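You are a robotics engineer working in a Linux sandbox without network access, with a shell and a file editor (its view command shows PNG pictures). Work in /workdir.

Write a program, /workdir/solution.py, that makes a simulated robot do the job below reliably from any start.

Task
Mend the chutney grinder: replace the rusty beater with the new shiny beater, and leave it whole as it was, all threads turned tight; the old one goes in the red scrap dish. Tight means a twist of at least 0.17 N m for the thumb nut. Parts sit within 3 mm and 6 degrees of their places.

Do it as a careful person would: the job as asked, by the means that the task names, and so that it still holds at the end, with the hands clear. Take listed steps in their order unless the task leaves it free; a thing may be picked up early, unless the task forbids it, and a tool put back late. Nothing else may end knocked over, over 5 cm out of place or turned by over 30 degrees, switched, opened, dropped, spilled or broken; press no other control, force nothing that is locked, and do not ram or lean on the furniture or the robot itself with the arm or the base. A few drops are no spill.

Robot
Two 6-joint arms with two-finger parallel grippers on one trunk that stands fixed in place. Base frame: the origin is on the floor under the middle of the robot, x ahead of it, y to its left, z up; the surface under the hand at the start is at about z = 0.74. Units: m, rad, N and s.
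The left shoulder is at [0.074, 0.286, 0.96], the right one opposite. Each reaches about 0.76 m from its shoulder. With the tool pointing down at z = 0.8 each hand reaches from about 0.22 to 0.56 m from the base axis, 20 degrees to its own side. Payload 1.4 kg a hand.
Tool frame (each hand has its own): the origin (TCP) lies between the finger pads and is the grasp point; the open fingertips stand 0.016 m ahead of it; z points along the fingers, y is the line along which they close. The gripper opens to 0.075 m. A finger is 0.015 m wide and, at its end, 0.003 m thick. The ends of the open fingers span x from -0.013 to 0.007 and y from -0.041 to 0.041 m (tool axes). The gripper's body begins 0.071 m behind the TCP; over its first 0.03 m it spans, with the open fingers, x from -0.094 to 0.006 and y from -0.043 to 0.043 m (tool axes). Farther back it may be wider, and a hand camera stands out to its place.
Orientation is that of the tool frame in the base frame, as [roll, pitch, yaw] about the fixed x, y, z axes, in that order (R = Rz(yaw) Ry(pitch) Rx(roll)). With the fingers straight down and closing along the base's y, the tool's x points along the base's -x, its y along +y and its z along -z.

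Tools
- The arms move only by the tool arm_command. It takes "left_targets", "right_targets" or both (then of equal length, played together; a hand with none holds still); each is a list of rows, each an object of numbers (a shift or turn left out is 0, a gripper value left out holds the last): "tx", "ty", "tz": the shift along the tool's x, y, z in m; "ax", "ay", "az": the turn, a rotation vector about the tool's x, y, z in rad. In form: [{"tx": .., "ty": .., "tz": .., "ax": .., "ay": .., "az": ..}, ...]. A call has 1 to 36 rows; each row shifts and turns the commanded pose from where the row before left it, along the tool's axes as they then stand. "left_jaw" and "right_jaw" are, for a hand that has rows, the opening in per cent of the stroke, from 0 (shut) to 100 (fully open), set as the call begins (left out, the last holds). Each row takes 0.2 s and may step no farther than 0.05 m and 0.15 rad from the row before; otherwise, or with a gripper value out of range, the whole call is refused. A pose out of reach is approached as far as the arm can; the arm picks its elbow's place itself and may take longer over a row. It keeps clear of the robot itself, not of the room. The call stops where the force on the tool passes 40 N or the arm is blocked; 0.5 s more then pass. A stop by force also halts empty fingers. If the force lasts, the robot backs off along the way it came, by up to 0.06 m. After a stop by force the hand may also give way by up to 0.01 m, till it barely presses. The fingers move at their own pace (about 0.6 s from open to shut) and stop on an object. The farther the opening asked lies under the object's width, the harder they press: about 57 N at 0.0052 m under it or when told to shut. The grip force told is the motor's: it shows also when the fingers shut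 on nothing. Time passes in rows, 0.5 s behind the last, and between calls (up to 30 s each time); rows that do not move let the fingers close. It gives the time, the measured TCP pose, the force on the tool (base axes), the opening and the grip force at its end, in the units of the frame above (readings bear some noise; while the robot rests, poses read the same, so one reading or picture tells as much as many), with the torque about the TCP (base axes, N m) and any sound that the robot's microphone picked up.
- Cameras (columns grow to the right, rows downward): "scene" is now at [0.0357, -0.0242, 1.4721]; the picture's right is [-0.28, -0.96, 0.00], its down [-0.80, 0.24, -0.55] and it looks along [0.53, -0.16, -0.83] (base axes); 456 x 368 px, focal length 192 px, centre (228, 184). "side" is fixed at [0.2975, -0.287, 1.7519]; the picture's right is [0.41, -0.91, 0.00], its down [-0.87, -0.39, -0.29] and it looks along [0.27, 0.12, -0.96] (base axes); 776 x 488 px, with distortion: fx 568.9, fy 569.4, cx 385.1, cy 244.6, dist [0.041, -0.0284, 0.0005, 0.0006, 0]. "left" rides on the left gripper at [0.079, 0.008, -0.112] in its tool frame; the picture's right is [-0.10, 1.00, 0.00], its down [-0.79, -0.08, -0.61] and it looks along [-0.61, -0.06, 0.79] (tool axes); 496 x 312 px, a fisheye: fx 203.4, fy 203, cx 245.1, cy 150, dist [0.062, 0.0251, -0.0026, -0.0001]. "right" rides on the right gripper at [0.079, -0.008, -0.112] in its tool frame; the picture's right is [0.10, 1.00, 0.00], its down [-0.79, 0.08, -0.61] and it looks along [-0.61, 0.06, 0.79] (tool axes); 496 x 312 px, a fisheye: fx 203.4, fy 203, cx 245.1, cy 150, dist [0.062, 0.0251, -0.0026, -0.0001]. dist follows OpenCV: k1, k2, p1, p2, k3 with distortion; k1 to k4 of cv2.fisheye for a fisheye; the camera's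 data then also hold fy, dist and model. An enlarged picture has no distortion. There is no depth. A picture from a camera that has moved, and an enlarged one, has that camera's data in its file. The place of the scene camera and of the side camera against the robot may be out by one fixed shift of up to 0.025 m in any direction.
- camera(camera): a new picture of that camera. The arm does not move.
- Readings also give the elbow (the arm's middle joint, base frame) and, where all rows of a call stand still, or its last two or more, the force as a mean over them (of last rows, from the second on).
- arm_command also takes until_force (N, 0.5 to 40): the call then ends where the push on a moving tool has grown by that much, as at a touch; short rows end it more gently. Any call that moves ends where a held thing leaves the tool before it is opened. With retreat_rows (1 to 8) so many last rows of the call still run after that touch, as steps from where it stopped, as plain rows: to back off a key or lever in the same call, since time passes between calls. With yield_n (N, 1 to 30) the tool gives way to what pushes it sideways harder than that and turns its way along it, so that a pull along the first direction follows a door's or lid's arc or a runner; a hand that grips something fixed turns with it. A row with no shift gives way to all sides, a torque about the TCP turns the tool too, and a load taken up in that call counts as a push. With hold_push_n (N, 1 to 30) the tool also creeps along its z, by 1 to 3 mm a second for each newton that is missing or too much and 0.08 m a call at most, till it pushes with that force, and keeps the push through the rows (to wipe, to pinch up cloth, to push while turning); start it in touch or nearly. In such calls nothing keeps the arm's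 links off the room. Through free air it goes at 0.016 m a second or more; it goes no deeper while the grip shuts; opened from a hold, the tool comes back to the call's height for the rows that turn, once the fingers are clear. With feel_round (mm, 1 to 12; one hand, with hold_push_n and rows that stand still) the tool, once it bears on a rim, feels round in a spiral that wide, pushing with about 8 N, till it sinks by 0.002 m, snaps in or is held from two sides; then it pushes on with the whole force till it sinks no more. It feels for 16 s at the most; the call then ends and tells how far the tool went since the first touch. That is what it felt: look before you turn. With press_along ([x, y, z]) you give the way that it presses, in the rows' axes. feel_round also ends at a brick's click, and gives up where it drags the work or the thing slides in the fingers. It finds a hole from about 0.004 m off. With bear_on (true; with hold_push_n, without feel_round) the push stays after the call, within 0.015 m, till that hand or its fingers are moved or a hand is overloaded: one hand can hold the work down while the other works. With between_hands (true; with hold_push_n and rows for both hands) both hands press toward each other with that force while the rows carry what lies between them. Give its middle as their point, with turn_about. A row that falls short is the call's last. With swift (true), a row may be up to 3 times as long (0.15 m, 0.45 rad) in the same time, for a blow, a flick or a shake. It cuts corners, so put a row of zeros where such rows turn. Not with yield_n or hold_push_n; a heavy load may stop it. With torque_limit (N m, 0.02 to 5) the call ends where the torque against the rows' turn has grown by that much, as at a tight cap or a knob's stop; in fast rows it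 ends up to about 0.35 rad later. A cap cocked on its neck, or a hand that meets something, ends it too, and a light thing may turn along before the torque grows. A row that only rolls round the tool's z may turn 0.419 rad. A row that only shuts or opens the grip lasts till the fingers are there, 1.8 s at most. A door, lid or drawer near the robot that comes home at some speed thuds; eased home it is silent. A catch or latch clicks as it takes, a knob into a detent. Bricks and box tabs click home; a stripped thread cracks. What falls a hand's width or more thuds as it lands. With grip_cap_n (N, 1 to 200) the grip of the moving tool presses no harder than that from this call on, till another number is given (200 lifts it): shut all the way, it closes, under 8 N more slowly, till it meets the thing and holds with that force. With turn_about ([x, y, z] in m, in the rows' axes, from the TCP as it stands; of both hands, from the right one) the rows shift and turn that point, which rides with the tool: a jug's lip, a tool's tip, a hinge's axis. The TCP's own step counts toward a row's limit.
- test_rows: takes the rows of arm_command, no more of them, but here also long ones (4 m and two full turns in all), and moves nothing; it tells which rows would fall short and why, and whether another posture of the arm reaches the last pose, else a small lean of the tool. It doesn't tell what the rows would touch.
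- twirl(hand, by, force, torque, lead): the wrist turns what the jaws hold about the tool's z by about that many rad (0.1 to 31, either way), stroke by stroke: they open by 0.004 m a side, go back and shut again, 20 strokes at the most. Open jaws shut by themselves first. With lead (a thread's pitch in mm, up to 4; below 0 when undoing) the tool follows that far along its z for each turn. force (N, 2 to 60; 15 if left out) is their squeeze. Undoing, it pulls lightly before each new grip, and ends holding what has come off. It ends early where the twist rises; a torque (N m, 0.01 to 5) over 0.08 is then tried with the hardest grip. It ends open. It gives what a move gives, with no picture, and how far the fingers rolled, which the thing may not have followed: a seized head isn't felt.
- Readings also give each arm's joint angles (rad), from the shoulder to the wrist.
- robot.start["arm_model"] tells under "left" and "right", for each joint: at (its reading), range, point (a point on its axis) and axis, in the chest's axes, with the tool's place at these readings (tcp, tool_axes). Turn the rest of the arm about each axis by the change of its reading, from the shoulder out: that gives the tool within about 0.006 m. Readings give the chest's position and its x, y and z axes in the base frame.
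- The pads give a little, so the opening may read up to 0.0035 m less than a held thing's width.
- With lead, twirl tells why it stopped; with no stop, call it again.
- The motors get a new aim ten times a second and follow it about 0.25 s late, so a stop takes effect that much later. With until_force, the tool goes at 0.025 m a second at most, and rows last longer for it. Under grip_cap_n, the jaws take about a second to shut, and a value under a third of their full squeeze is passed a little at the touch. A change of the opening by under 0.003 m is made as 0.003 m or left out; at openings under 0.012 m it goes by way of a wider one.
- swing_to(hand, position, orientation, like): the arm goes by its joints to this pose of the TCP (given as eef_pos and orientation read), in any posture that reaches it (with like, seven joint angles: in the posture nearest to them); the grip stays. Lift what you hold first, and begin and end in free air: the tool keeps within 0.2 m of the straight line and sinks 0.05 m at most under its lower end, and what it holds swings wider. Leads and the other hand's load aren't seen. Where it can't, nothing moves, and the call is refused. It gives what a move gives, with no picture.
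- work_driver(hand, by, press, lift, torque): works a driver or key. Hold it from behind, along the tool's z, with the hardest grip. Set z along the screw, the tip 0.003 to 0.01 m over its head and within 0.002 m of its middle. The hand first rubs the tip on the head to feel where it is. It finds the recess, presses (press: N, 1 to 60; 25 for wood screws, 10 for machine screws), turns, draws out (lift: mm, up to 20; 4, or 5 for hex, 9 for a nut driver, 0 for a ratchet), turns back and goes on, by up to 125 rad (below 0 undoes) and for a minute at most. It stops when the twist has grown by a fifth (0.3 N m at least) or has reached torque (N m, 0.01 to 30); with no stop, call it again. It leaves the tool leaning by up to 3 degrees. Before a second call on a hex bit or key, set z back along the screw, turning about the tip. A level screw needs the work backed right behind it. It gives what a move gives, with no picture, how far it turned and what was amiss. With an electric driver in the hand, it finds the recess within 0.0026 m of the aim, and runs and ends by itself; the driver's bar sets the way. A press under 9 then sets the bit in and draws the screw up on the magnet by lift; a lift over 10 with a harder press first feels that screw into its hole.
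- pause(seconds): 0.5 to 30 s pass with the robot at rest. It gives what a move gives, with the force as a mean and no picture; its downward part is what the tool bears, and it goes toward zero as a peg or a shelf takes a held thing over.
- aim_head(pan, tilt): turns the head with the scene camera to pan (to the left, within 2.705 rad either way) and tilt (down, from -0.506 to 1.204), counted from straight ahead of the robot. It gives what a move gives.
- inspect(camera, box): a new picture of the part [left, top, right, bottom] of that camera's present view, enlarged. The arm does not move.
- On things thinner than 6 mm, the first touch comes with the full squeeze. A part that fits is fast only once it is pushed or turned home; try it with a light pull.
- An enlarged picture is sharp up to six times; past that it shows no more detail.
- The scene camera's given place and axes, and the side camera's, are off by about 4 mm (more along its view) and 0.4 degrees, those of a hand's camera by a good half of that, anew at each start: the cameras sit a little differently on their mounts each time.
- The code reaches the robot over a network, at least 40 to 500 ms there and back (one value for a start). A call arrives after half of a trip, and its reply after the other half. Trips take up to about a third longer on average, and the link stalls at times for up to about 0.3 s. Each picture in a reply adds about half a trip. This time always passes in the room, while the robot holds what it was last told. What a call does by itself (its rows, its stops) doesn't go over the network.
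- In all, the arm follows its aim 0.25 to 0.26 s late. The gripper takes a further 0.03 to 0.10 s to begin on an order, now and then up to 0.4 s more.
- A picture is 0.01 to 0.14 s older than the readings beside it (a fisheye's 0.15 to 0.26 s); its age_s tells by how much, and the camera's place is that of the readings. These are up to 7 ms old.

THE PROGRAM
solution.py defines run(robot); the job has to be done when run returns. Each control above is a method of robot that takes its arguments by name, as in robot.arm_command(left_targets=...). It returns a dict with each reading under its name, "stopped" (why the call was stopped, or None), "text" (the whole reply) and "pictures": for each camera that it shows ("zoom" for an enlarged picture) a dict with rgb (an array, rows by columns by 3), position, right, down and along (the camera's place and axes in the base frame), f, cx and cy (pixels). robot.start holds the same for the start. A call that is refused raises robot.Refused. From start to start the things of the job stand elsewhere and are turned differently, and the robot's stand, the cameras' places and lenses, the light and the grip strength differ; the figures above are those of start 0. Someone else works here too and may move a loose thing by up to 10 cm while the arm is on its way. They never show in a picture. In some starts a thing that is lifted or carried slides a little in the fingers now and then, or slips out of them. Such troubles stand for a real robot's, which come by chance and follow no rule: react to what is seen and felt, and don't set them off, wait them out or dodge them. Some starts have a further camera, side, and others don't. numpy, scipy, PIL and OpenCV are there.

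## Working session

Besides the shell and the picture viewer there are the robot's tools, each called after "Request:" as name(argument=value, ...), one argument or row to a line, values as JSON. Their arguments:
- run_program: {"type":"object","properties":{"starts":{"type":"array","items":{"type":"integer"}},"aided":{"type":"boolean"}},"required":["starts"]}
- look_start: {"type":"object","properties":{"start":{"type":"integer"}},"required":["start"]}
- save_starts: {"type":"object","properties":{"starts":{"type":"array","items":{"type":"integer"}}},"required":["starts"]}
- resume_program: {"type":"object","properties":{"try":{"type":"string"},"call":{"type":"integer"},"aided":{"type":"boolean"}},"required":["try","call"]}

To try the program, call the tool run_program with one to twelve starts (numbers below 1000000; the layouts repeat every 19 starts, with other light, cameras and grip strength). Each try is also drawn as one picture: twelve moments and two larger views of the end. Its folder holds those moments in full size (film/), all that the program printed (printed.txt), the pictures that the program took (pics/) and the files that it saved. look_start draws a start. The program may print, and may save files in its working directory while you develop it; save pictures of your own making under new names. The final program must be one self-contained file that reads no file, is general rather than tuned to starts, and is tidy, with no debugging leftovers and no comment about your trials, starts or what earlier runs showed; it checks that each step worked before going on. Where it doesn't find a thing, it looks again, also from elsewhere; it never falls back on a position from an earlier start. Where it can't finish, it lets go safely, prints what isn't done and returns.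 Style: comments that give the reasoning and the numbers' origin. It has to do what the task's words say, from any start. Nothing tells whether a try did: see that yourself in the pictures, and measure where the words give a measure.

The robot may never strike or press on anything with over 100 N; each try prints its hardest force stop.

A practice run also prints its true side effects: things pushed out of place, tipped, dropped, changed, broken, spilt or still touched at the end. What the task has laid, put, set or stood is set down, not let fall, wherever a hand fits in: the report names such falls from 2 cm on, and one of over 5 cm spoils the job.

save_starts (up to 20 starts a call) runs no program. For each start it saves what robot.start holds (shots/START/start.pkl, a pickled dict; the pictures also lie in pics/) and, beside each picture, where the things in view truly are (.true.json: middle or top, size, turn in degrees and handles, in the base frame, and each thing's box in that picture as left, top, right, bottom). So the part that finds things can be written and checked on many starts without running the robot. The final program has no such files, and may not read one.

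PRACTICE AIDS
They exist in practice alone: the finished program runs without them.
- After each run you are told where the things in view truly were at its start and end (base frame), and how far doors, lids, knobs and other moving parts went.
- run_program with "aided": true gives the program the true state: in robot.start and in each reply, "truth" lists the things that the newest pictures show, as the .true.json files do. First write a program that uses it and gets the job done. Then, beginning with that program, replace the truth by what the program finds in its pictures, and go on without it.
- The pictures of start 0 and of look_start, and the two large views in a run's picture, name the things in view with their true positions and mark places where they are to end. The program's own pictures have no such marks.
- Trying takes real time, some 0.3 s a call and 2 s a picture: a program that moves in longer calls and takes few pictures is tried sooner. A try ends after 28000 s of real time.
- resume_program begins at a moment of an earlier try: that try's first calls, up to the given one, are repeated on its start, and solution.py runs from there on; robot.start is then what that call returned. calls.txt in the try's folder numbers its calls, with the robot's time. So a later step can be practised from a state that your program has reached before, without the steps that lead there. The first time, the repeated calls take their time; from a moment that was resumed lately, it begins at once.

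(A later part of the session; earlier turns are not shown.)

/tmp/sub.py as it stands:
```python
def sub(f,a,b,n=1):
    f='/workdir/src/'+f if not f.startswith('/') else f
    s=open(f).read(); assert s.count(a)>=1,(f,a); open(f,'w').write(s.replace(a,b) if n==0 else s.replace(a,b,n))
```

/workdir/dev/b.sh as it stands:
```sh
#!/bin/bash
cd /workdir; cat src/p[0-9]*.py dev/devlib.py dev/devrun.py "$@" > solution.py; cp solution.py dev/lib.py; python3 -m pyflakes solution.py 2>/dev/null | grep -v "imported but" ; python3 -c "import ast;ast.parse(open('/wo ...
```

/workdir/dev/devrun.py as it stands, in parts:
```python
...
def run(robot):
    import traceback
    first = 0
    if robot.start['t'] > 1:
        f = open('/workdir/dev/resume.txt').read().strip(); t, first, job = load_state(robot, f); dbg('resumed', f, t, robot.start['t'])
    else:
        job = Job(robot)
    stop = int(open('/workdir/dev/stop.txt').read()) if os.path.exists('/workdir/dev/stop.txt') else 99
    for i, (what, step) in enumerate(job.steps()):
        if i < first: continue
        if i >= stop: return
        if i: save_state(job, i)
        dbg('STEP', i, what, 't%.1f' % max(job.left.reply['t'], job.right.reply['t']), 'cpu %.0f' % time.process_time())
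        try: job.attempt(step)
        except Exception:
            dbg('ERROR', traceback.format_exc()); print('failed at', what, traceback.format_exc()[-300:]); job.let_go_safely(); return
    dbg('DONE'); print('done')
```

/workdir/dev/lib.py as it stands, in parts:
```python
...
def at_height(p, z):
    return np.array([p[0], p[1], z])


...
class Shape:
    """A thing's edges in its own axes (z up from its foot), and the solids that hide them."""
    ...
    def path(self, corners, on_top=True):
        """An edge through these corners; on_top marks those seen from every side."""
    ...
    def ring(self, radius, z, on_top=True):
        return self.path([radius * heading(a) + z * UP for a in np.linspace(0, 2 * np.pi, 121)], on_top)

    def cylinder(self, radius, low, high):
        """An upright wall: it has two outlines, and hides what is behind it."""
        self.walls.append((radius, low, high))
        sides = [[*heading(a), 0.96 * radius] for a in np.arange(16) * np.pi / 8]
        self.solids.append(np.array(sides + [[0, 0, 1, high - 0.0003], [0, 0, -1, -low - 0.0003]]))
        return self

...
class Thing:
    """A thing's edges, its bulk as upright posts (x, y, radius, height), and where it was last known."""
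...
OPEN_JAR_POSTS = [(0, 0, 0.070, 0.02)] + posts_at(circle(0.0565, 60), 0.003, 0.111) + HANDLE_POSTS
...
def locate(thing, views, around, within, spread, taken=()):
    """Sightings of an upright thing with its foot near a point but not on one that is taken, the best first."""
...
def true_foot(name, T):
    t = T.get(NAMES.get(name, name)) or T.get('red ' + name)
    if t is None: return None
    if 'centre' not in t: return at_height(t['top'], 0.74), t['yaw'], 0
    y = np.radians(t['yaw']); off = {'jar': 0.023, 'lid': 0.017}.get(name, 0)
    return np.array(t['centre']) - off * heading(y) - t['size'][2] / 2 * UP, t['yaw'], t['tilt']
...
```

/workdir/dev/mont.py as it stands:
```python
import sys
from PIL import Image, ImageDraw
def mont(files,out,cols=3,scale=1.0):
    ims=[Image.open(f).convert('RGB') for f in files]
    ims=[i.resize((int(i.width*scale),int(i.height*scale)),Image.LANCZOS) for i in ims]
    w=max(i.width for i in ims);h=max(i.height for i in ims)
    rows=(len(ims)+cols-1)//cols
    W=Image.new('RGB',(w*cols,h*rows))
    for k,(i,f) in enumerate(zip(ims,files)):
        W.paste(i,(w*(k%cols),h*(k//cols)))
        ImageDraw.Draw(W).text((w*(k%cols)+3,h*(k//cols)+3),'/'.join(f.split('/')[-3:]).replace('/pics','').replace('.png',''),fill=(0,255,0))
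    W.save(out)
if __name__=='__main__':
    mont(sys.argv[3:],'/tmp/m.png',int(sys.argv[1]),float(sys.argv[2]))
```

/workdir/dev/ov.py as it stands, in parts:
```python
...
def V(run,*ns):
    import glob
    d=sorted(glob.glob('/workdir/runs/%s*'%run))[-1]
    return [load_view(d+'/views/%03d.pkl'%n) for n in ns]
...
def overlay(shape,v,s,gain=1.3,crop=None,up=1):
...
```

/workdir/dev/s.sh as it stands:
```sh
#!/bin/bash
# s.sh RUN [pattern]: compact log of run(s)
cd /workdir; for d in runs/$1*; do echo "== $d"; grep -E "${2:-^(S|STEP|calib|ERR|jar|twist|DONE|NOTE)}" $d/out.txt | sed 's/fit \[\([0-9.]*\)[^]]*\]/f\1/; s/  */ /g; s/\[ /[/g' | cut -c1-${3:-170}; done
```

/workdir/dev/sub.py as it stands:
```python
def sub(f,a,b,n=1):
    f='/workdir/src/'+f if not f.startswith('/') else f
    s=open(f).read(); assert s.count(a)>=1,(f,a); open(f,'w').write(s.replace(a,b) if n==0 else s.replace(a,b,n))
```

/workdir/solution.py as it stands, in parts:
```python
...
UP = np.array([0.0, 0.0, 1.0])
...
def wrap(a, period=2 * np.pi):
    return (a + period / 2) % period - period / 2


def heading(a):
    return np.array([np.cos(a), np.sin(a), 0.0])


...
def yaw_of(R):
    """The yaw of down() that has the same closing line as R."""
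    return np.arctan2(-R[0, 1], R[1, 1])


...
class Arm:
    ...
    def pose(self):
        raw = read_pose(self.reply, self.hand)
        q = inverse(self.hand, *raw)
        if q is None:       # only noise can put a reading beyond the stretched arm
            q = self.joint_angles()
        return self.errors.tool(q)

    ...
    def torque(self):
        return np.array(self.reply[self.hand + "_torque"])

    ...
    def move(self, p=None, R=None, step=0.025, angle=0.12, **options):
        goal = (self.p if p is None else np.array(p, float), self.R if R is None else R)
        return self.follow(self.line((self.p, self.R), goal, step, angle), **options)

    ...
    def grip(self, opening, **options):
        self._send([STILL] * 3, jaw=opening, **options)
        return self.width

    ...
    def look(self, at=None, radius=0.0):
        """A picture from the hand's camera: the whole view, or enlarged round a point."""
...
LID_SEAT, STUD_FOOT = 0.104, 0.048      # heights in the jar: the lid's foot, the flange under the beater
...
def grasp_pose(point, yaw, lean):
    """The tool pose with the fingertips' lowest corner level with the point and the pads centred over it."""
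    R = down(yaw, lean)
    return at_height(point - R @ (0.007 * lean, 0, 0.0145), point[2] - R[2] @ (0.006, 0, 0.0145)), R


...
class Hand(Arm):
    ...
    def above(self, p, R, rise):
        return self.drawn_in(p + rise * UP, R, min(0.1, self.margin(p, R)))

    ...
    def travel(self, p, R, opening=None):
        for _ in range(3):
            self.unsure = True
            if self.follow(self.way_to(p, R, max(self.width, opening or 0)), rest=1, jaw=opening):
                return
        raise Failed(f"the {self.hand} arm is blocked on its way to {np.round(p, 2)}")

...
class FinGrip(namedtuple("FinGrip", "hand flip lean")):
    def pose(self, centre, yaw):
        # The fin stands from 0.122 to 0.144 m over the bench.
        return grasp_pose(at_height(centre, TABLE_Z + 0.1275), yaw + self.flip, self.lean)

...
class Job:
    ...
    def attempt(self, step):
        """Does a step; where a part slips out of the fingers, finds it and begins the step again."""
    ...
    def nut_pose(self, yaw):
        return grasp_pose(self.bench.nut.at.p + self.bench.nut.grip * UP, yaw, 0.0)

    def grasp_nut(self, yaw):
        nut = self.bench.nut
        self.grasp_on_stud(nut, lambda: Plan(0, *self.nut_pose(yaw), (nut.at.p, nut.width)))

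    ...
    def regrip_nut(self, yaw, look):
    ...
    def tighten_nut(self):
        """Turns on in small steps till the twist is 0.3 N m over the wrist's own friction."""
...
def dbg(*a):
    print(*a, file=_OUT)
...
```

```bash
cd /workdir && cat dev/sv.py; dev/s.sh 043_start7 '^(S|STEP)' 120 | sed -n 1,75p
```

```text
# sv.py run:num ... : logged views with the best sighting overlaid -> /tmp/m.png
import sys; sys.path.insert(0,'/workdir/dev')
from ov import *
import lib,glob
def load(spec):
    run,n=spec.split(':'); d=sorted(glob.glob('/workdir/runs/%s*'%run))[-1]+'/views/%03d'%int(n)
    v=load_view(d+'.pkl'); s=pickle.load(open(d+'.s','rb')) if os.path.exists(d+'.s') else None
    return v,s
if __name__=='__main__':
    fs=[]
    for spec in sys.argv[3:]:
        v,s=load(spec)
        fs.append(overlay(getattr(lib,s['shape']),v,Sighting(s['S'][0]['p'],s['S'][0]['R']),gain=1.3) if s and s['S'] else overlay(None,v,None))
    mont(fs,'/tmp/m.png',int(sys.argv[1]),float(sys.argv[2]))
== runs/043_start7
STEP 0 look round t0.0 cpu 0
S r v- tray [0.3964 -0.3286 0.741 ] y0 t1.5 f1.02 dguess dtrue [-1.6 4.4 1. ] y-90 t0
S r v- jar [0.4286 0.0702 0.7413] y-81 t2.0 f0.67 dguess dtrue [-3.8 -1.5 1.8] y-0 t0
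S r v- jar [0.4264 0.0767 0.741 ] y-82 t0.2 f0.65 dguess dtrue [-6. 5. 1.5] y-1 t0
S r v- tray [0.3964 -0.3286 0.74 ] y0 t0.0 f1.02 dguess dtrue [-1.6 4.4 0. ] y-90 t0
S r v- scrap dish [0.6836 -0.3807 0.7368] y5 t0.1 f0.94 dguess dtrue [0.6 7.3 -3.2] y-89 t0
STEP 1 lay the shiny beater ready t90.0 cpu 38
S r v- shiny beater [0.62 -0.1966 0.74 ] y135 t0.0 f0.0 dguess dtrue [-4. 6.4 0. ] y0 t0
S r v25 shiny beater [0.622 -0.1938 0.7418] y136 t0.2 f0.71 dguess [2. 2.7 1.8] dtrue [-2. 9.2 1.8] y1 t0
S r v26 shiny beater [0.6224 -0.1971 0.7429] y135 t0.3 f0.74 dguess [0.4 -3.3 1.1] dtrue [-1.6 5.9 2.9] y0 t0
S r v27 shiny beater* [0.4363 -0.2676 0.7691] y95 t0.2 f0.74 dguess [1.6 0.3 -0.1] dtrue [-1.7 5.4 0.1] y0 t1
S r v28 tray [0.3982 -0.3287 0.7433] y0 t0.1 f1.0 dguess [1.8 -0.1 3.3] dtrue [0.2 4.3 3.3] y-90 t0
STEP 2 bring the jar between the hands t150.9 cpu 43
S r v29 jar [0.4263 0.0798 0.7417] y-80 t0.4 f0.71 dguess [-0. 3.1 1.7] dtrue [-6.1 8.1 2.2] y1 t0
S r v30 jar [0.416 -0.0879 0.7418] y131 t0.3 f0.7 dguess [2.4 0.4 1.8] dtrue [-1.7 5.9 2.3] y-2 t0
STEP 3 hold the jar t179.1 cpu 47
S l v31 jar [0.416 -0.0983 0.7424] y136 t0.3 f0.7 dguess [0. -10.4 0.6] dtrue [-1.7 -4.5 2.9] y3 t0
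S r v32 jar [0.4125 -0.0872 0.7408] y135 t0.3 f0.8 dguess [-3.5 11.1 -1.5] dtrue [-4.8 7. 1.3] y0 t0
STEP 4 take off the lid t208.8 cpu 51
S r v33 lid [0.4134 -0.0864 0.8456] y135 t0.3 f0.76 dguess [0.9 0.8 0.7] dtrue [-3.7 7.6 1.6] y0 t0
S r v34 lid* [0.3822 -0.3541 0.7687] y153 t0.9 f0.89 dguess [0.9 0.2 -0.8] dtrue [0. 6.6 1.7] y0 t1
S r v35 tray [0.3974 -0.327 0.7429] y1 t0.0 f0.89 dguess [1. 1.6 2.9] dtrue [-0.6 6. 2.9] y-89 t0
STEP 5 take off the thumb nut t245.3 cpu 54
S r v36 thumb nut [0.414 -0.0854 0.8177] y-2 t0.1 f0.83 dguess [0.6 1. 0.8] dtrue [-4. 8.6 -0.3] y43 t0
S r v37 thumb nut [0.4165 -0.0863 0.8203] y-1 t0.3 f0.69 dguess [2.5 -0.9 0.5] dtrue [-2.5 6.7 0.3] y-19 t0
S r v38 thumb nut [0.4163 -0.0865 0.8223] y3 t0.3 f0.69 dguess [-0.2 -0.2 -0.1] dtrue [-2.7 6.5 0.3] y-81 t0
S r v39 thumb nut [0.4174 -0.0844 0.8244] y-5 t0.1 f0.69 dguess [1.1 2.1 -0.1] dtrue [-2.6 7.6 0.4] y23 t0
S r v40 thumb nut* [0.3103 -0.2577 0.7693] y79 t0.2 f0.7 dguess [-1.3 0. -0.1] dtrue [-2.7 7.3 -0.7] y83 t1
S r v41 tray [0.3989 -0.3266 0.7419] y0 t0.1 f0.93 dguess [2.6 1.9 1.9] dtrue [0.9 6.4 1.9] y-90 t0
STEP 6 take off the collar t476.8 cpu 56
S r v42 collar [0.4162 -0.0836 0.8086] y-2 t0.6 f0.65 dguess [-1.2 0.8 1.7] dtrue [-3.8 7.4 0.6] y41 t0
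S r v43 collar* [0.3578 -0.2589 0.7682] y21 t0.5 f0.76 dguess [1.7 0.3 -1.5] dtrue [-1.2 7.1 -1.8] y43 t0
S r v44 tray [0.3988 -0.3263 0.7419] y0 t0.1 f0.91 dguess [2.4 2.3 1.9] dtrue [0.8 6.7 1.9] y-90 t0
STEP 7 put the rusty beater in the scrap dish t504.2 cpu 56
S r v45 rusty beater [0.4163 -0.0849 0.7904] y137 t0.3 f0.61 dguess [0.1 -1.3 1.6] dtrue [-3.7 6.1 0.4] y0 t0
S r v46 scrap dish [0.6824 -0.3791 0.743 ] y5 t0.4 f0.93 dguess [-1.3 1.6 3. ] dtrue [-0.6 8.9 3. ] y-89 t0
S r v47 rusty beater* [0.6828 -0.3792 0.7709] y82 t12.2 f0.73 dguess [1.9 0. -0.4] dtrue [1.8 5.8 4.9] y0 t12
S r v48 scrap dish [0.6877 -0.3818 0.7424] y5 t0.4 f0.9 dguess [5.3 -2.7 -0.6] dtrue [4.7 6.2 2.4] y-89 t0
S r v49 rusty beater [0.687 -0.3798 0.7501] y82 t0.3 f0.68 dguess [1.4 -0.6 6.1] dtrue [-0. 6.2 6.1] y0 t0
STEP 8 fit the shiny beater t539.9 cpu 59
S r v50 shiny beater [0.4386 -0.2667 0.7436] y95 t0.2 f0.81 dguess [1.3 1.4 -0.4] dtrue [-0.4 7.3 -0.4] y0 t0
S r v51 stud [0.4174 -0.0836 0.7892] y0 t0.4 f0.87 dguess [1.1 1.2 0.4] dtrue 
S r v52 shiny beater* [0.402 -0.0737 0.8632] y138 t0.3 f0.71 dguess [0.3 -0.5 -0.4] dtrue [-3. 7.3 -1.8] y1 t0
STEP 9 fit the collar t573.4 cpu 60
S r v53 collar [0.3553 -0.2601 0.743 ] y-0 t0.1 f0.87 dguess [-0.4 -1. -1. ] dtrue [-1.7 5.9 -1. ] y22 t0
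S r v54 shiny beater [0.4166 -0.0841 0.7895] y138 t0.7 f0.63 dguess [-0.8 -0.5 0.3] dtrue [-3.4 7.9 -0.5] y0 t0
S r v55 collar* [0.4084 -0.0678 0.8636] y22 t0.2 f0.7 dguess [0.7 0.1 -0.6] dtrue [-3.6 8.2 -1.4] y22 t0
STEP 10 screw on the thumb nut t604.6 cpu 62
S r v56 thumb nut [0.3112 -0.2593 0.7433] y-4 t0.3 f0.82 dguess [-0.3 -1.2 -0.7] dtrue [-1.8 5.7 -0.7] y2 t0
S r v57 collar [0.4165 -0.0846 0.8084] y0 t0.3 f0.69 dguess [-0.2 -0.4 1.2] dtrue [-3.5 6.4 0.4] y0 t0
S r v58 thumb nut* [0.3993 -0.0805 0.8637] y63 t0.7 f0.76 dguess [0.5 -0.1 -0.2] dtrue [-3.7 6.5 -0.3] y-0 t1
S r v59 thumb nut [0.4148 -0.0852 0.8254] y-7 t0.5 f0.67 dguess [-1.7 -0.7 1.5] dtrue [-4.2 7.8 0.4] y82 t0
S r v60 thumb nut [0.4169 -0.0839 0.8239] y-3 t0.5 f0.69 dguess [2.2 1.3 0.6] dtrue [-3.1 7.1 0.9] y-33 t0
S r v61 thumb nut [0.4174 -0.0829 0.8217] y-5 t0.6 f0.65 dguess [0.5 1. -0.1] dtrue [-3.6 7.1 0.7] y25 t0
S r v62 thumb nut [0.4172 -0.0822 0.8196] y-5 t0.5 f0.71 dguess [-0.2 0.7 0. ] dtrue [-4.8 7.8 0.6] y86 t0
STEP 11 tighten the thumb nut t822.5 cpu 64
S r v63 thumb nut [0.4177 -0.0839 0.8186] y2 t0.4 f0.77 dguess [-0.7 -0.4 0.1] dtrue [-4.3 6.1 0.6] y-41 t0
STEP 12 shut the lid t850.8 cpu 64
S r v64 lid [0.4421 -0.3439 0.746 ] y155 t0.2 f0.9 dguess [59.7 10.2 2. ] dtrue [-1.3 6.3 2. ] y0 t0
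S r v65 lid [0.4424 -0.3431 0.7463] y155 t0.1 f0.94 dguess [0.3 0.8 0.3] dtrue [-1. 7.1 2.3] y0 t0
S r v66 lid* [0.4213 -0.0804 0.8779] y136 t6.8 f0.75 dguess [0.7 -0.2 -0.2] dtrue [-1.7 8.6 0.9] y1 t7
S r v67 jar [0.4174 -0.0837 0.7417] y135 t0.3 f0.76 dguess [-0.3 0.3 0.8] dtrue [-3.5 6. 2.2] y-2 t0
STEP 13 put the jar back t896.4 cpu 69
S r v68 jar [0.4189 -0.0835 0.7419] y135 t0.3 f0.74 dguess [1.5 0.1 0.2] dtrue [-1.9 6.2 2.4] y-2 t0
S r v69 jar [0.4286 0.0757 0.7414] y-80 t0.4 f0.71 dguess [0. -0.7 1.4] dtrue [-6. 9.1 1.9] y-1 t0
```

```bash
cd /workdir && cat dev/ov.py | head -40; python3 dev/sv.py 3 0.7 043_start7:32 043_start7:33 043_start7:44 043_start7:51 043_start7:66 043_start7:67
```

```text
import sys; sys.path.insert(0,'/workdir/dev')
from lib import *
from PIL import Image
from mont import mont
def V(run,*ns):
    import glob
    d=sorted(glob.glob('/workdir/runs/%s*'%run))[-1]
    return [load_view(d+'/views/%03d.pkl'%n) for n in ns]
_K=[0]
def nudged(views,s):
    import copy
    out=[]
    for v,n in zip(views,s.nudges):
        w=copy.copy(v);w.c=v.c+n*v.f;out.append(w)
    return out
def overlay(shape,v,s,gain=1.3,crop=None,up=1):
    im=np.clip(v.rgb.astype(float)*gain,0,255).astype(np.uint8)
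    P=np.zeros((0,3))
    if shape is not None:
        P,_=shape.seen_from((v.p-s.p)@s.R);P=s.p+P@s.R.T
    px=v.project(P);ok=v.shows(P,px)
    if crop:
        c=v.project(s.p+s.R[:,2]*crop[1]);h=int(crop[0]*v.f[0]/np.linalg.norm(s.p-v.p));o=np.rint(c-h).astype(int);up=496/(2*h)
        im=cv2.warpAffine(im,np.array([[up,0,-o[0]*up+up/2-.5],[0,up,-o[1]*up+up/2-.5]]),(496,496),flags=cv2.INTER_CUBIC);px=(px-o)*up
    for u in px[ok]: cv2.circle(im,tuple(np.rint((u-0.5)*8).astype(int)),9,(0,255,0),-1,cv2.LINE_AA,3)
    _K[0]+=1;f='/tmp/ov%d.png'%_K[0];Image.fromarray(im).save(f);return f
def rzmap(views,s,rs,zs,blur=1.2,half=None):
    out=np.zeros((len(zs),len(rs)));a=np.linspace(0,2*np.pi,90,endpoint=False);cnt=0
    for v in views:
        F=edge_field(v.rgb,blur);F=np.stack([F.real,F.imag],-1).astype(np.float32)
        U=np.stack([np.cos(a),np.sin(a),0*a],1);T=np.stack([-np.sin(a),np.cos(a),0*a],1)
        P=s.p+(rs[None,:,None,None]*U+zs[:,None,None,None]*UP)@s.R.T
        px=v.project(P);t=v.project(P+1e-5*T@s.R.T)-px;t=t@[1,1j];t/=abs(t)
        ok=v.shows(P,px)
        e=v.sample(F,px)@[1,1j];out+=(ok*np.maximum((-e*np.conj(t)**2).real,0)).sum(-1);cnt=cnt+ok.sum(-1)
    return out/np.maximum(cnt,30)
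def show_rz(M,rs,zs,name,thr=0.3):
    pk=np.argwhere((M==ndimage.maximum_filter(M,5))&(M>thr));pk=sorted(pk,key=lambda k:-M[tuple(k)])[:10]
    print(name,' '.join('(r%.1f z%.1f %.2f)'%(rs[j]*1e3,zs[i]*1e3,M[i,j]) for i,j in pk))
    f='/tmp/rz_%s.png'%name;Image.fromarray(np.clip(M*300,0,255).astype(np.uint8)[::-1]).resize((len(rs)*400//len(zs),400),Image.NEAREST).save(f);return f
```

View /tmp/m.png

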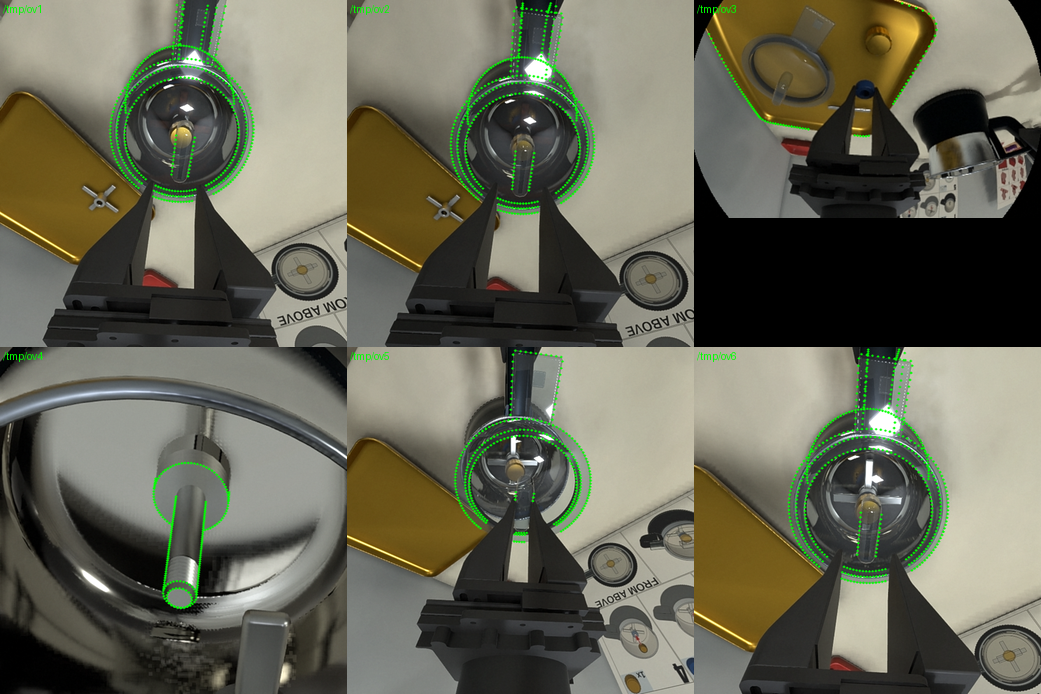

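```bash
cd /workdir && cat > /tmp/oj.py <<'E'
import sys; sys.path.insert(0,'/workdir/dev')
from ov import *
def add_jar(shape, z):
    shape.ring(0.0575, z + 0.109)
    for y in (0.0105, -0.0105):
        shape.path([(0.062, y, z + 0.1065), (0.108, y, z + 0.1065), (0.114, y, z + 0.101)])
        shape.path([(0.114, y, z + 0.101), (0.102, y, z + 0.052), (0.094, y, z + 0.043), (0.068, y, z + 0.04)], False)
    return shape.ring(0.0695, z + 0.004, False).cylinder(0.0695, z + 0.002, z + 0.008).cylinder(0.055, z + 0.06, z + 0.104)
OJ=add_jar(Shape(0.003,90),0).ring(0.0545,0.109)
vs=V('034',6,7,8,9,10);fs=[]
th=Thing('jar',OJ,OPEN_JAR_POSTS)
for v in vs:
    t=true_foot('jar',v.truth)
    S=locate(th,[v],at_height(t[0],0.74),0.015,[0.004,0.004,0.003,0.004,0.004,0.1]);s=S[0]
    print(v.num,(s.p-t[0])*1e3,np.degrees(s.yaw),t[1],s.fit)
    fs.append(overlay(OJ,v,s))
mont(fs,'/tmp/m.png',3,0.7)
E
python3 /tmp/oj.py
```

```text
Traceback (most recent call last):
  File "/tmp/oj.py", line 13, in <module>
    t=true_foot('jar',v.truth)
                      ^^^^^^^
AttributeError: 'View' object has no attribute 'truth'
```

View /tmp/m.png

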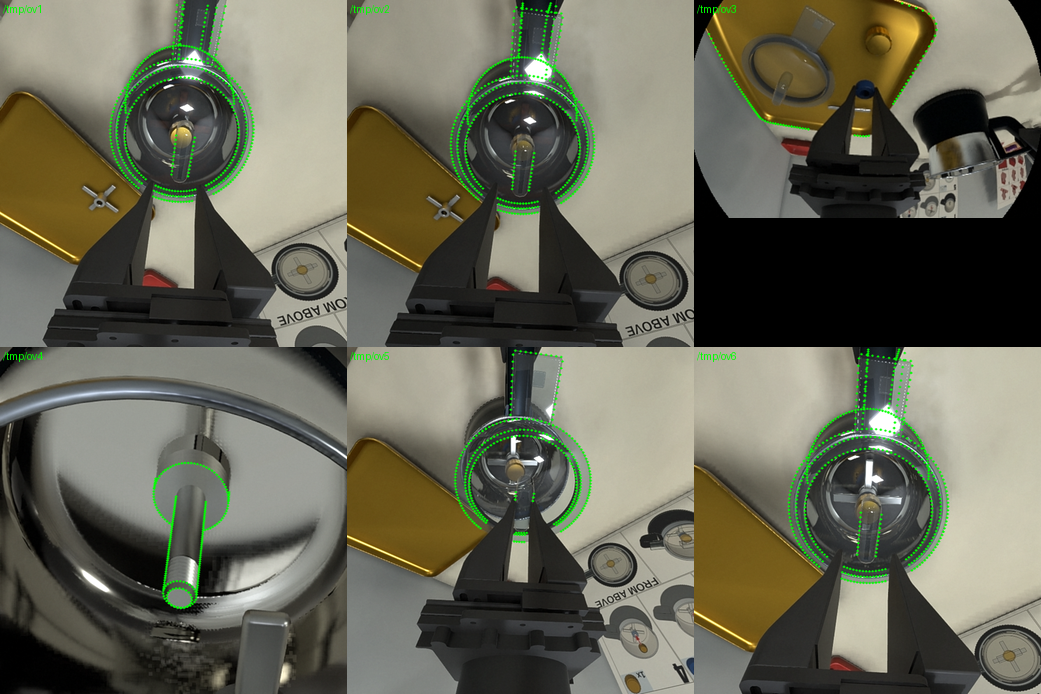

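```bash
cd /workdir && grep -n "T \|truth" runs/034*/out.txt | head -3 | cut -c1-250; sed -i "s/t=true_foot('jar',v.truth)/t=(np.array([0.41,-0.085,0.74]),0)/; s/,0.015,\[/,0.04,[/" /tmp/oj.py; python3 /tmp/oj.py
```

```text
1:  . r t360.8 n1 {'swing': 1} [ 0.5468 -0.1442  0.8877] e [-1.2  0.8 -2.3] [-0.2  0.5  0.3] F [ 3.6  1.4 -0.3] T [0.   0.02 0.02] w 0.0346 g 0.2 
2:  . r t362.2 n3 {'jaw': 66.67} [ 0.5467 -0.1459  0.8882] e [-1.3 -0.9 -1.8] [-0.1  0.2  0.2] F [5.4 1.9 0.2] T [-0.05  0.01  0.02] w 0.0504 g 0.1 
18:  . r t363.1 n1  [ 0.5483 -0.1458  0.8979] e [ 0.3 -0.8 -2.1] [ 0.  -0.1  0. ] F [-3.4 -0.1 -1.9] T [ 0.02 -0.05  0.03] w 0.0504 g 0.1 
6 [-20.0303 -14.5957   5.4265] 134.82199394383974 0 0.4732851450146975
7 [-24.6805 -14.5132   7.8548] 131.9499321122339 0 0.5248377247378795
8 [-23.0995 -17.221    5.2633] 127.53260270827927 0 0.5519525629580834
9 [-24.3069 -15.1854   9.9197] 128.1495930209815 0 0.59271983662411
10 [-25.8288 -13.7338  -2.8313] 128.15680613520644 0 0.545334493361016
```

View /tmp/m.png

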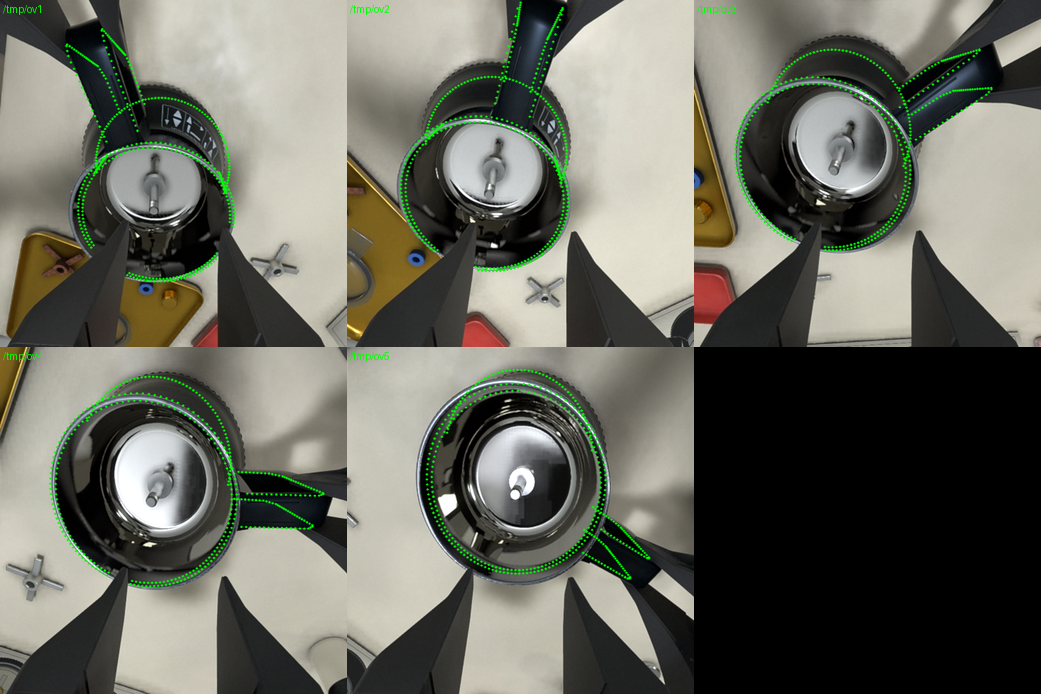

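```bash
cd /workdir && cat > dev/sheet.py <<'E'
# sheet.py RUN FIRST LAST [size] : contact sheet of the program's pictures -> /tmp/m.png
import sys,glob,numpy as np
from PIL import Image,ImageDraw
d=sorted(glob.glob('/workdir/runs/%s*'%sys.argv[1]))[-1]
fs=sorted(glob.glob(d+'/pics/*.png'))[int(sys.argv[2]):int(sys.argv[3])];s=int(sys.argv[4]) if len(sys.argv)>4 else 130
cols=1300//s;M=Image.new('RGB',(cols*s,-(-len(fs)//cols)*s))
for i,f in enumerate(fs):
    im=Image.open(f).convert('RGB');im.thumbnail((s,s));im=im.point(lambda v:min(255,int(v*1.3)));ImageDraw.Draw(im).text((2,2),f.split('/')[-1][:3],fill=(0,255,0));M.paste(im,(i%cols*s,i//cols*s))
M.save(sys.argv[5] if len(sys.argv)>5 else '/tmp/m.png')
E
python3 dev/sheet.py 044_start23 28 99 130 /tmp/m.png; python3 dev/sheet.py 044_start22 28 99 130 /tmp/m2.png; grep -B3 -A3 "left the tool" runs/043_start8/out.txt | cut -c1-330
```

```text
  . r t130.1 n3 {'jaw': 0.0} [ 0.5797 -0.1513  0.7661] e [0.2 0.1 0.1] [-0.  -0.1 -0. ] F [-0.7  0.2  1.2] T [-0.01  0.05 -0.03] w 0.0168 g 57.9 
  . r t131.4 n3  [ 0.5793 -0.1513  0.781 ] e [-0.3  0.1 -5. ] [-0.1  0.1  0. ] F [-0.6 -0.2 -2.6] T [-0.01 -0.03 -0.04] w 0.0168 g 58.1 
  . r t132.5 n1 {'swing': 1} [ 0.5795 -0.1511  0.7836] e [-0.1  0.3 -2.4] [-0.  -0.1 -0. ] F [ 3.5  1.5 -1.9] T [ 0.02 -0.02 -0.02] w 0.0168 g 58.1 
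  . r t134.5 n13  [ 0.545  -0.1771  0.7985] e [110.7  94.    6.2] [-0.2  1.7 41.9] F [0.8 0.4 0.3] T [0.   0.02 0.02] w 0.0 g 44.7 ['stopped in row 4 (right hand): the held thing left the tool; the commanded pose is now the measured one']
NOTE the shiny beater slipped out of the fingers
  . r t136.3 n3 {'jaw': 43.87} [ 0.5465 -0.1769  0.8001] e [1.5 0.2 1.6] [ 0.  -0.2 -0. ] F [-3.1 -0.4 -0.1] T [0.03 0.   0.01] w 0.033 g 0.1 
  . r t137.3 n1 {'swing': 1} [ 0.5445 -0.177   0.7984] e [-0.5  0.1 -0.1] [-0.   0.1  0. ] F [0.9 0.  1.1] T [0.   0.07 0.01] w 0.033 g 0.0 
```

View /tmp/m.png

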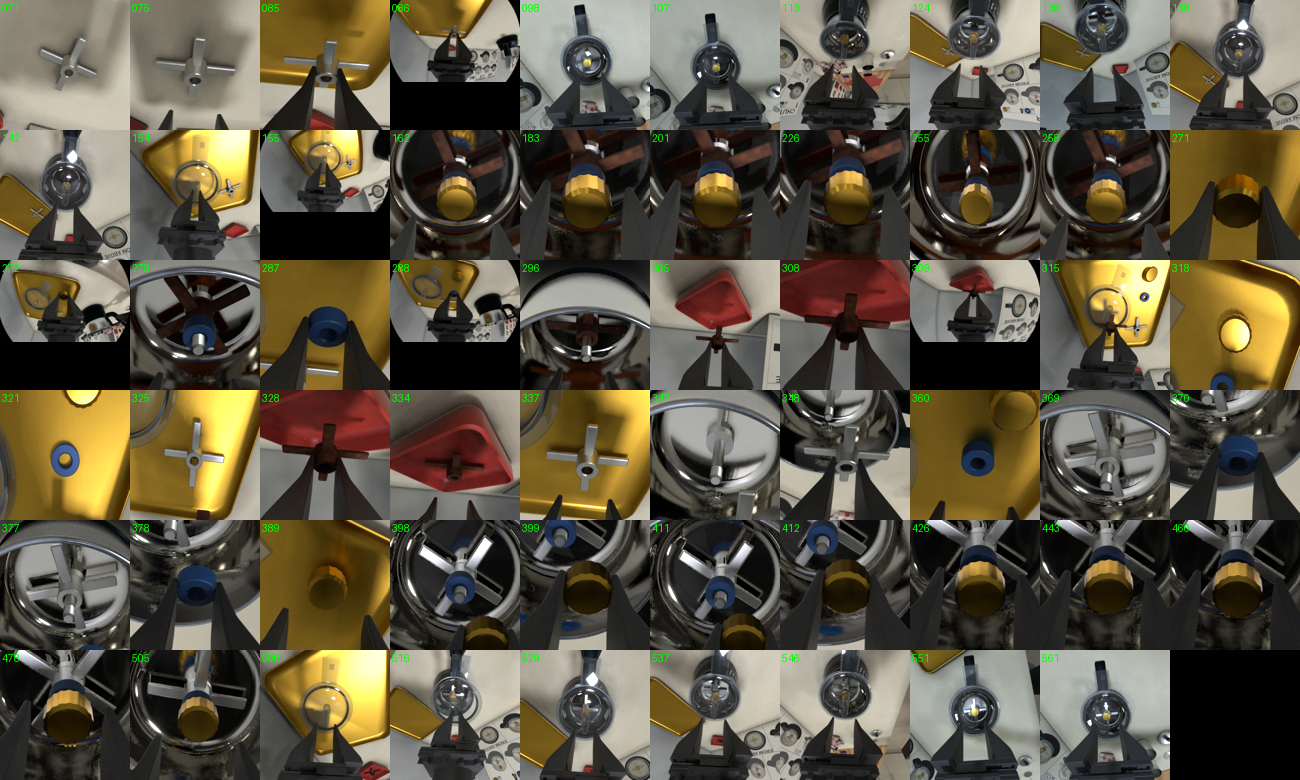

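View /tmp/m2.png

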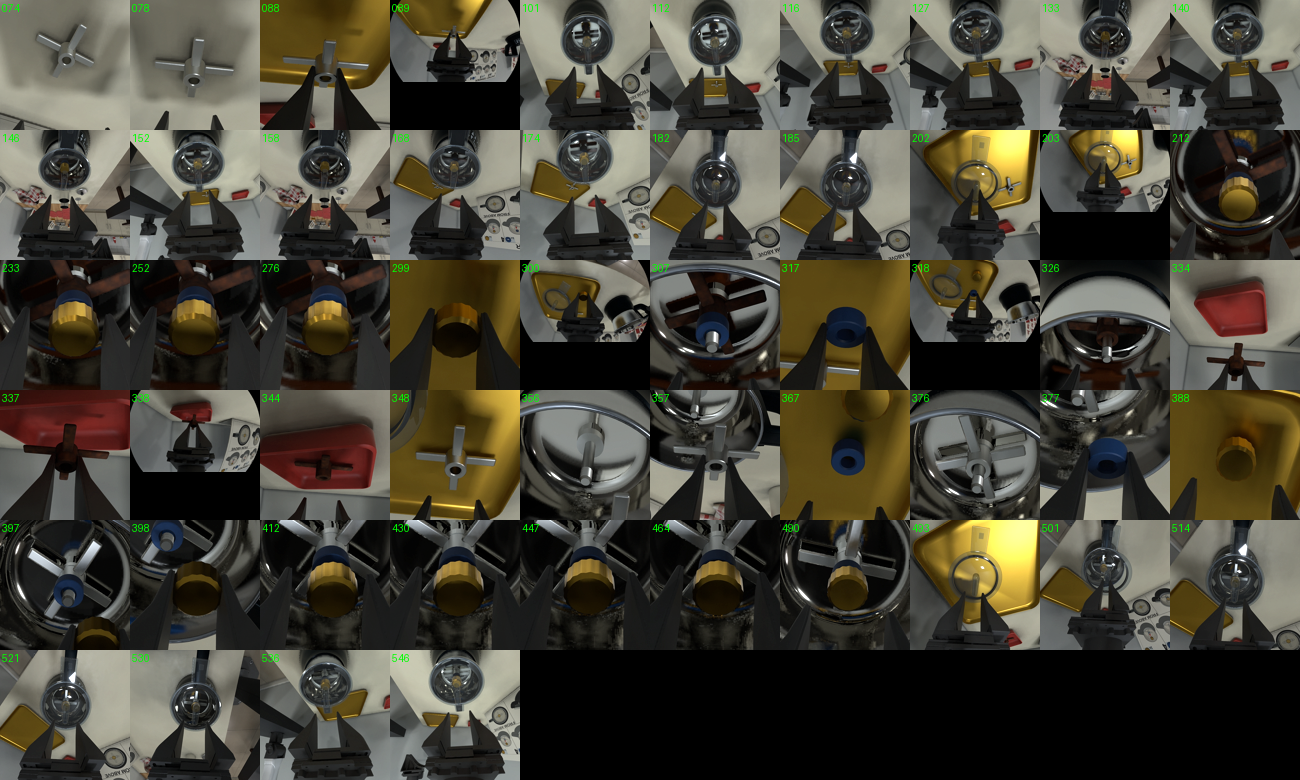

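```bash
cd /workdir && cat > dev/hooks.py <<'E'


START = int(os.getcwd().split('start')[-1]) if 'start' in os.getcwd() and os.getcwd().split('start')[-1].isdigit() else -1
def before_step(job, i):
    hand, bench = job.right, job.bench
    if i in (8, 12):
        jar = bench.jar
        hand.travel(*hand.above(*grasp_pose(jar.at.p + (LID_SEAT + bench.lid.grip) * UP, jar.at.yaw + np.pi, 0), 0.04), 0.03)
        v = hand.look(jar.at.p + 0.1 * UP + 0.03 * heading(jar.at.yaw), 0.1)
        job.left.grip(0)
        t = true_foot('jar', v.truth)
        dbg('NOTE openjar v%d L%.1f J%.1f T%s' % (v.num, np.degrees(wrap(yaw_of(job.left.pose()[1]) + np.pi)), np.degrees(jar.at.yaw), t and t[1]), jar.at.p)
    if i == 12 and START % 3 == 0:
        last, first = job.free_yaws
        job.grasp_nut(last + 0.3); hand.held = None
        hand.move(*job.nut_pose(last), jaw=bench.nut.width + 0.014, wait=2)
        fr = []
        for k in range(1, 5):
            hand.move(*job.nut_pose(last + 0.05 * k), rest=3); fr.append(hand.torque[2])
        job.regrip_nut(last + 0.2, look=False); tq = []
        for k in range(1, 25):
            hand.move(*job.nut_pose(last + 0.2 + 0.025 * k), rest=2); tq.append(hand.torque[2])
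        dbg('NOTE undo friction', np.round(fr, 2), 'torque', np.round(tq, 2))
        job.tighten_nut()
E
python3 - <<'E'
import sys; sys.path.insert(0,'/workdir/dev')
from sub import sub
sub('/workdir/dev/devrun.py','        try: job.attempt(step)\n','        try: globals().get("before_step", lambda *a: 0)(job, i); job.attempt(step)\n')
E
dev/b.sh dev/hooks.py; cat runs/043_start6/.link 2>/dev/null | head -3; grep -n "getcwd" -r runs/043_start6/solution.py | head -2; ls -la runs/043_start6/.link
```

```text
ls: cannot access 'runs/043_start6/.link': No such file or directory
```

```bash
cd /workdir && sed -i '/^START = /d; s/ and START % 3 == 0:/:/' dev/hooks.py && dev/b.sh dev/hooks.py; tail -22 solution.py | head -8
```

```text
def before_step(job, i):
    hand, bench = job.right, job.bench
    if i in (8, 12):
        jar = bench.jar
        hand.travel(*hand.above(*grasp_pose(jar.at.p + (LID_SEAT + bench.lid.grip) * UP, jar.at.yaw + np.pi, 0), 0.04), 0.03)
        v = hand.look(jar.at.p + 0.1 * UP + 0.03 * heading(jar.at.yaw), 0.1)
        job.left.grip(0)
```

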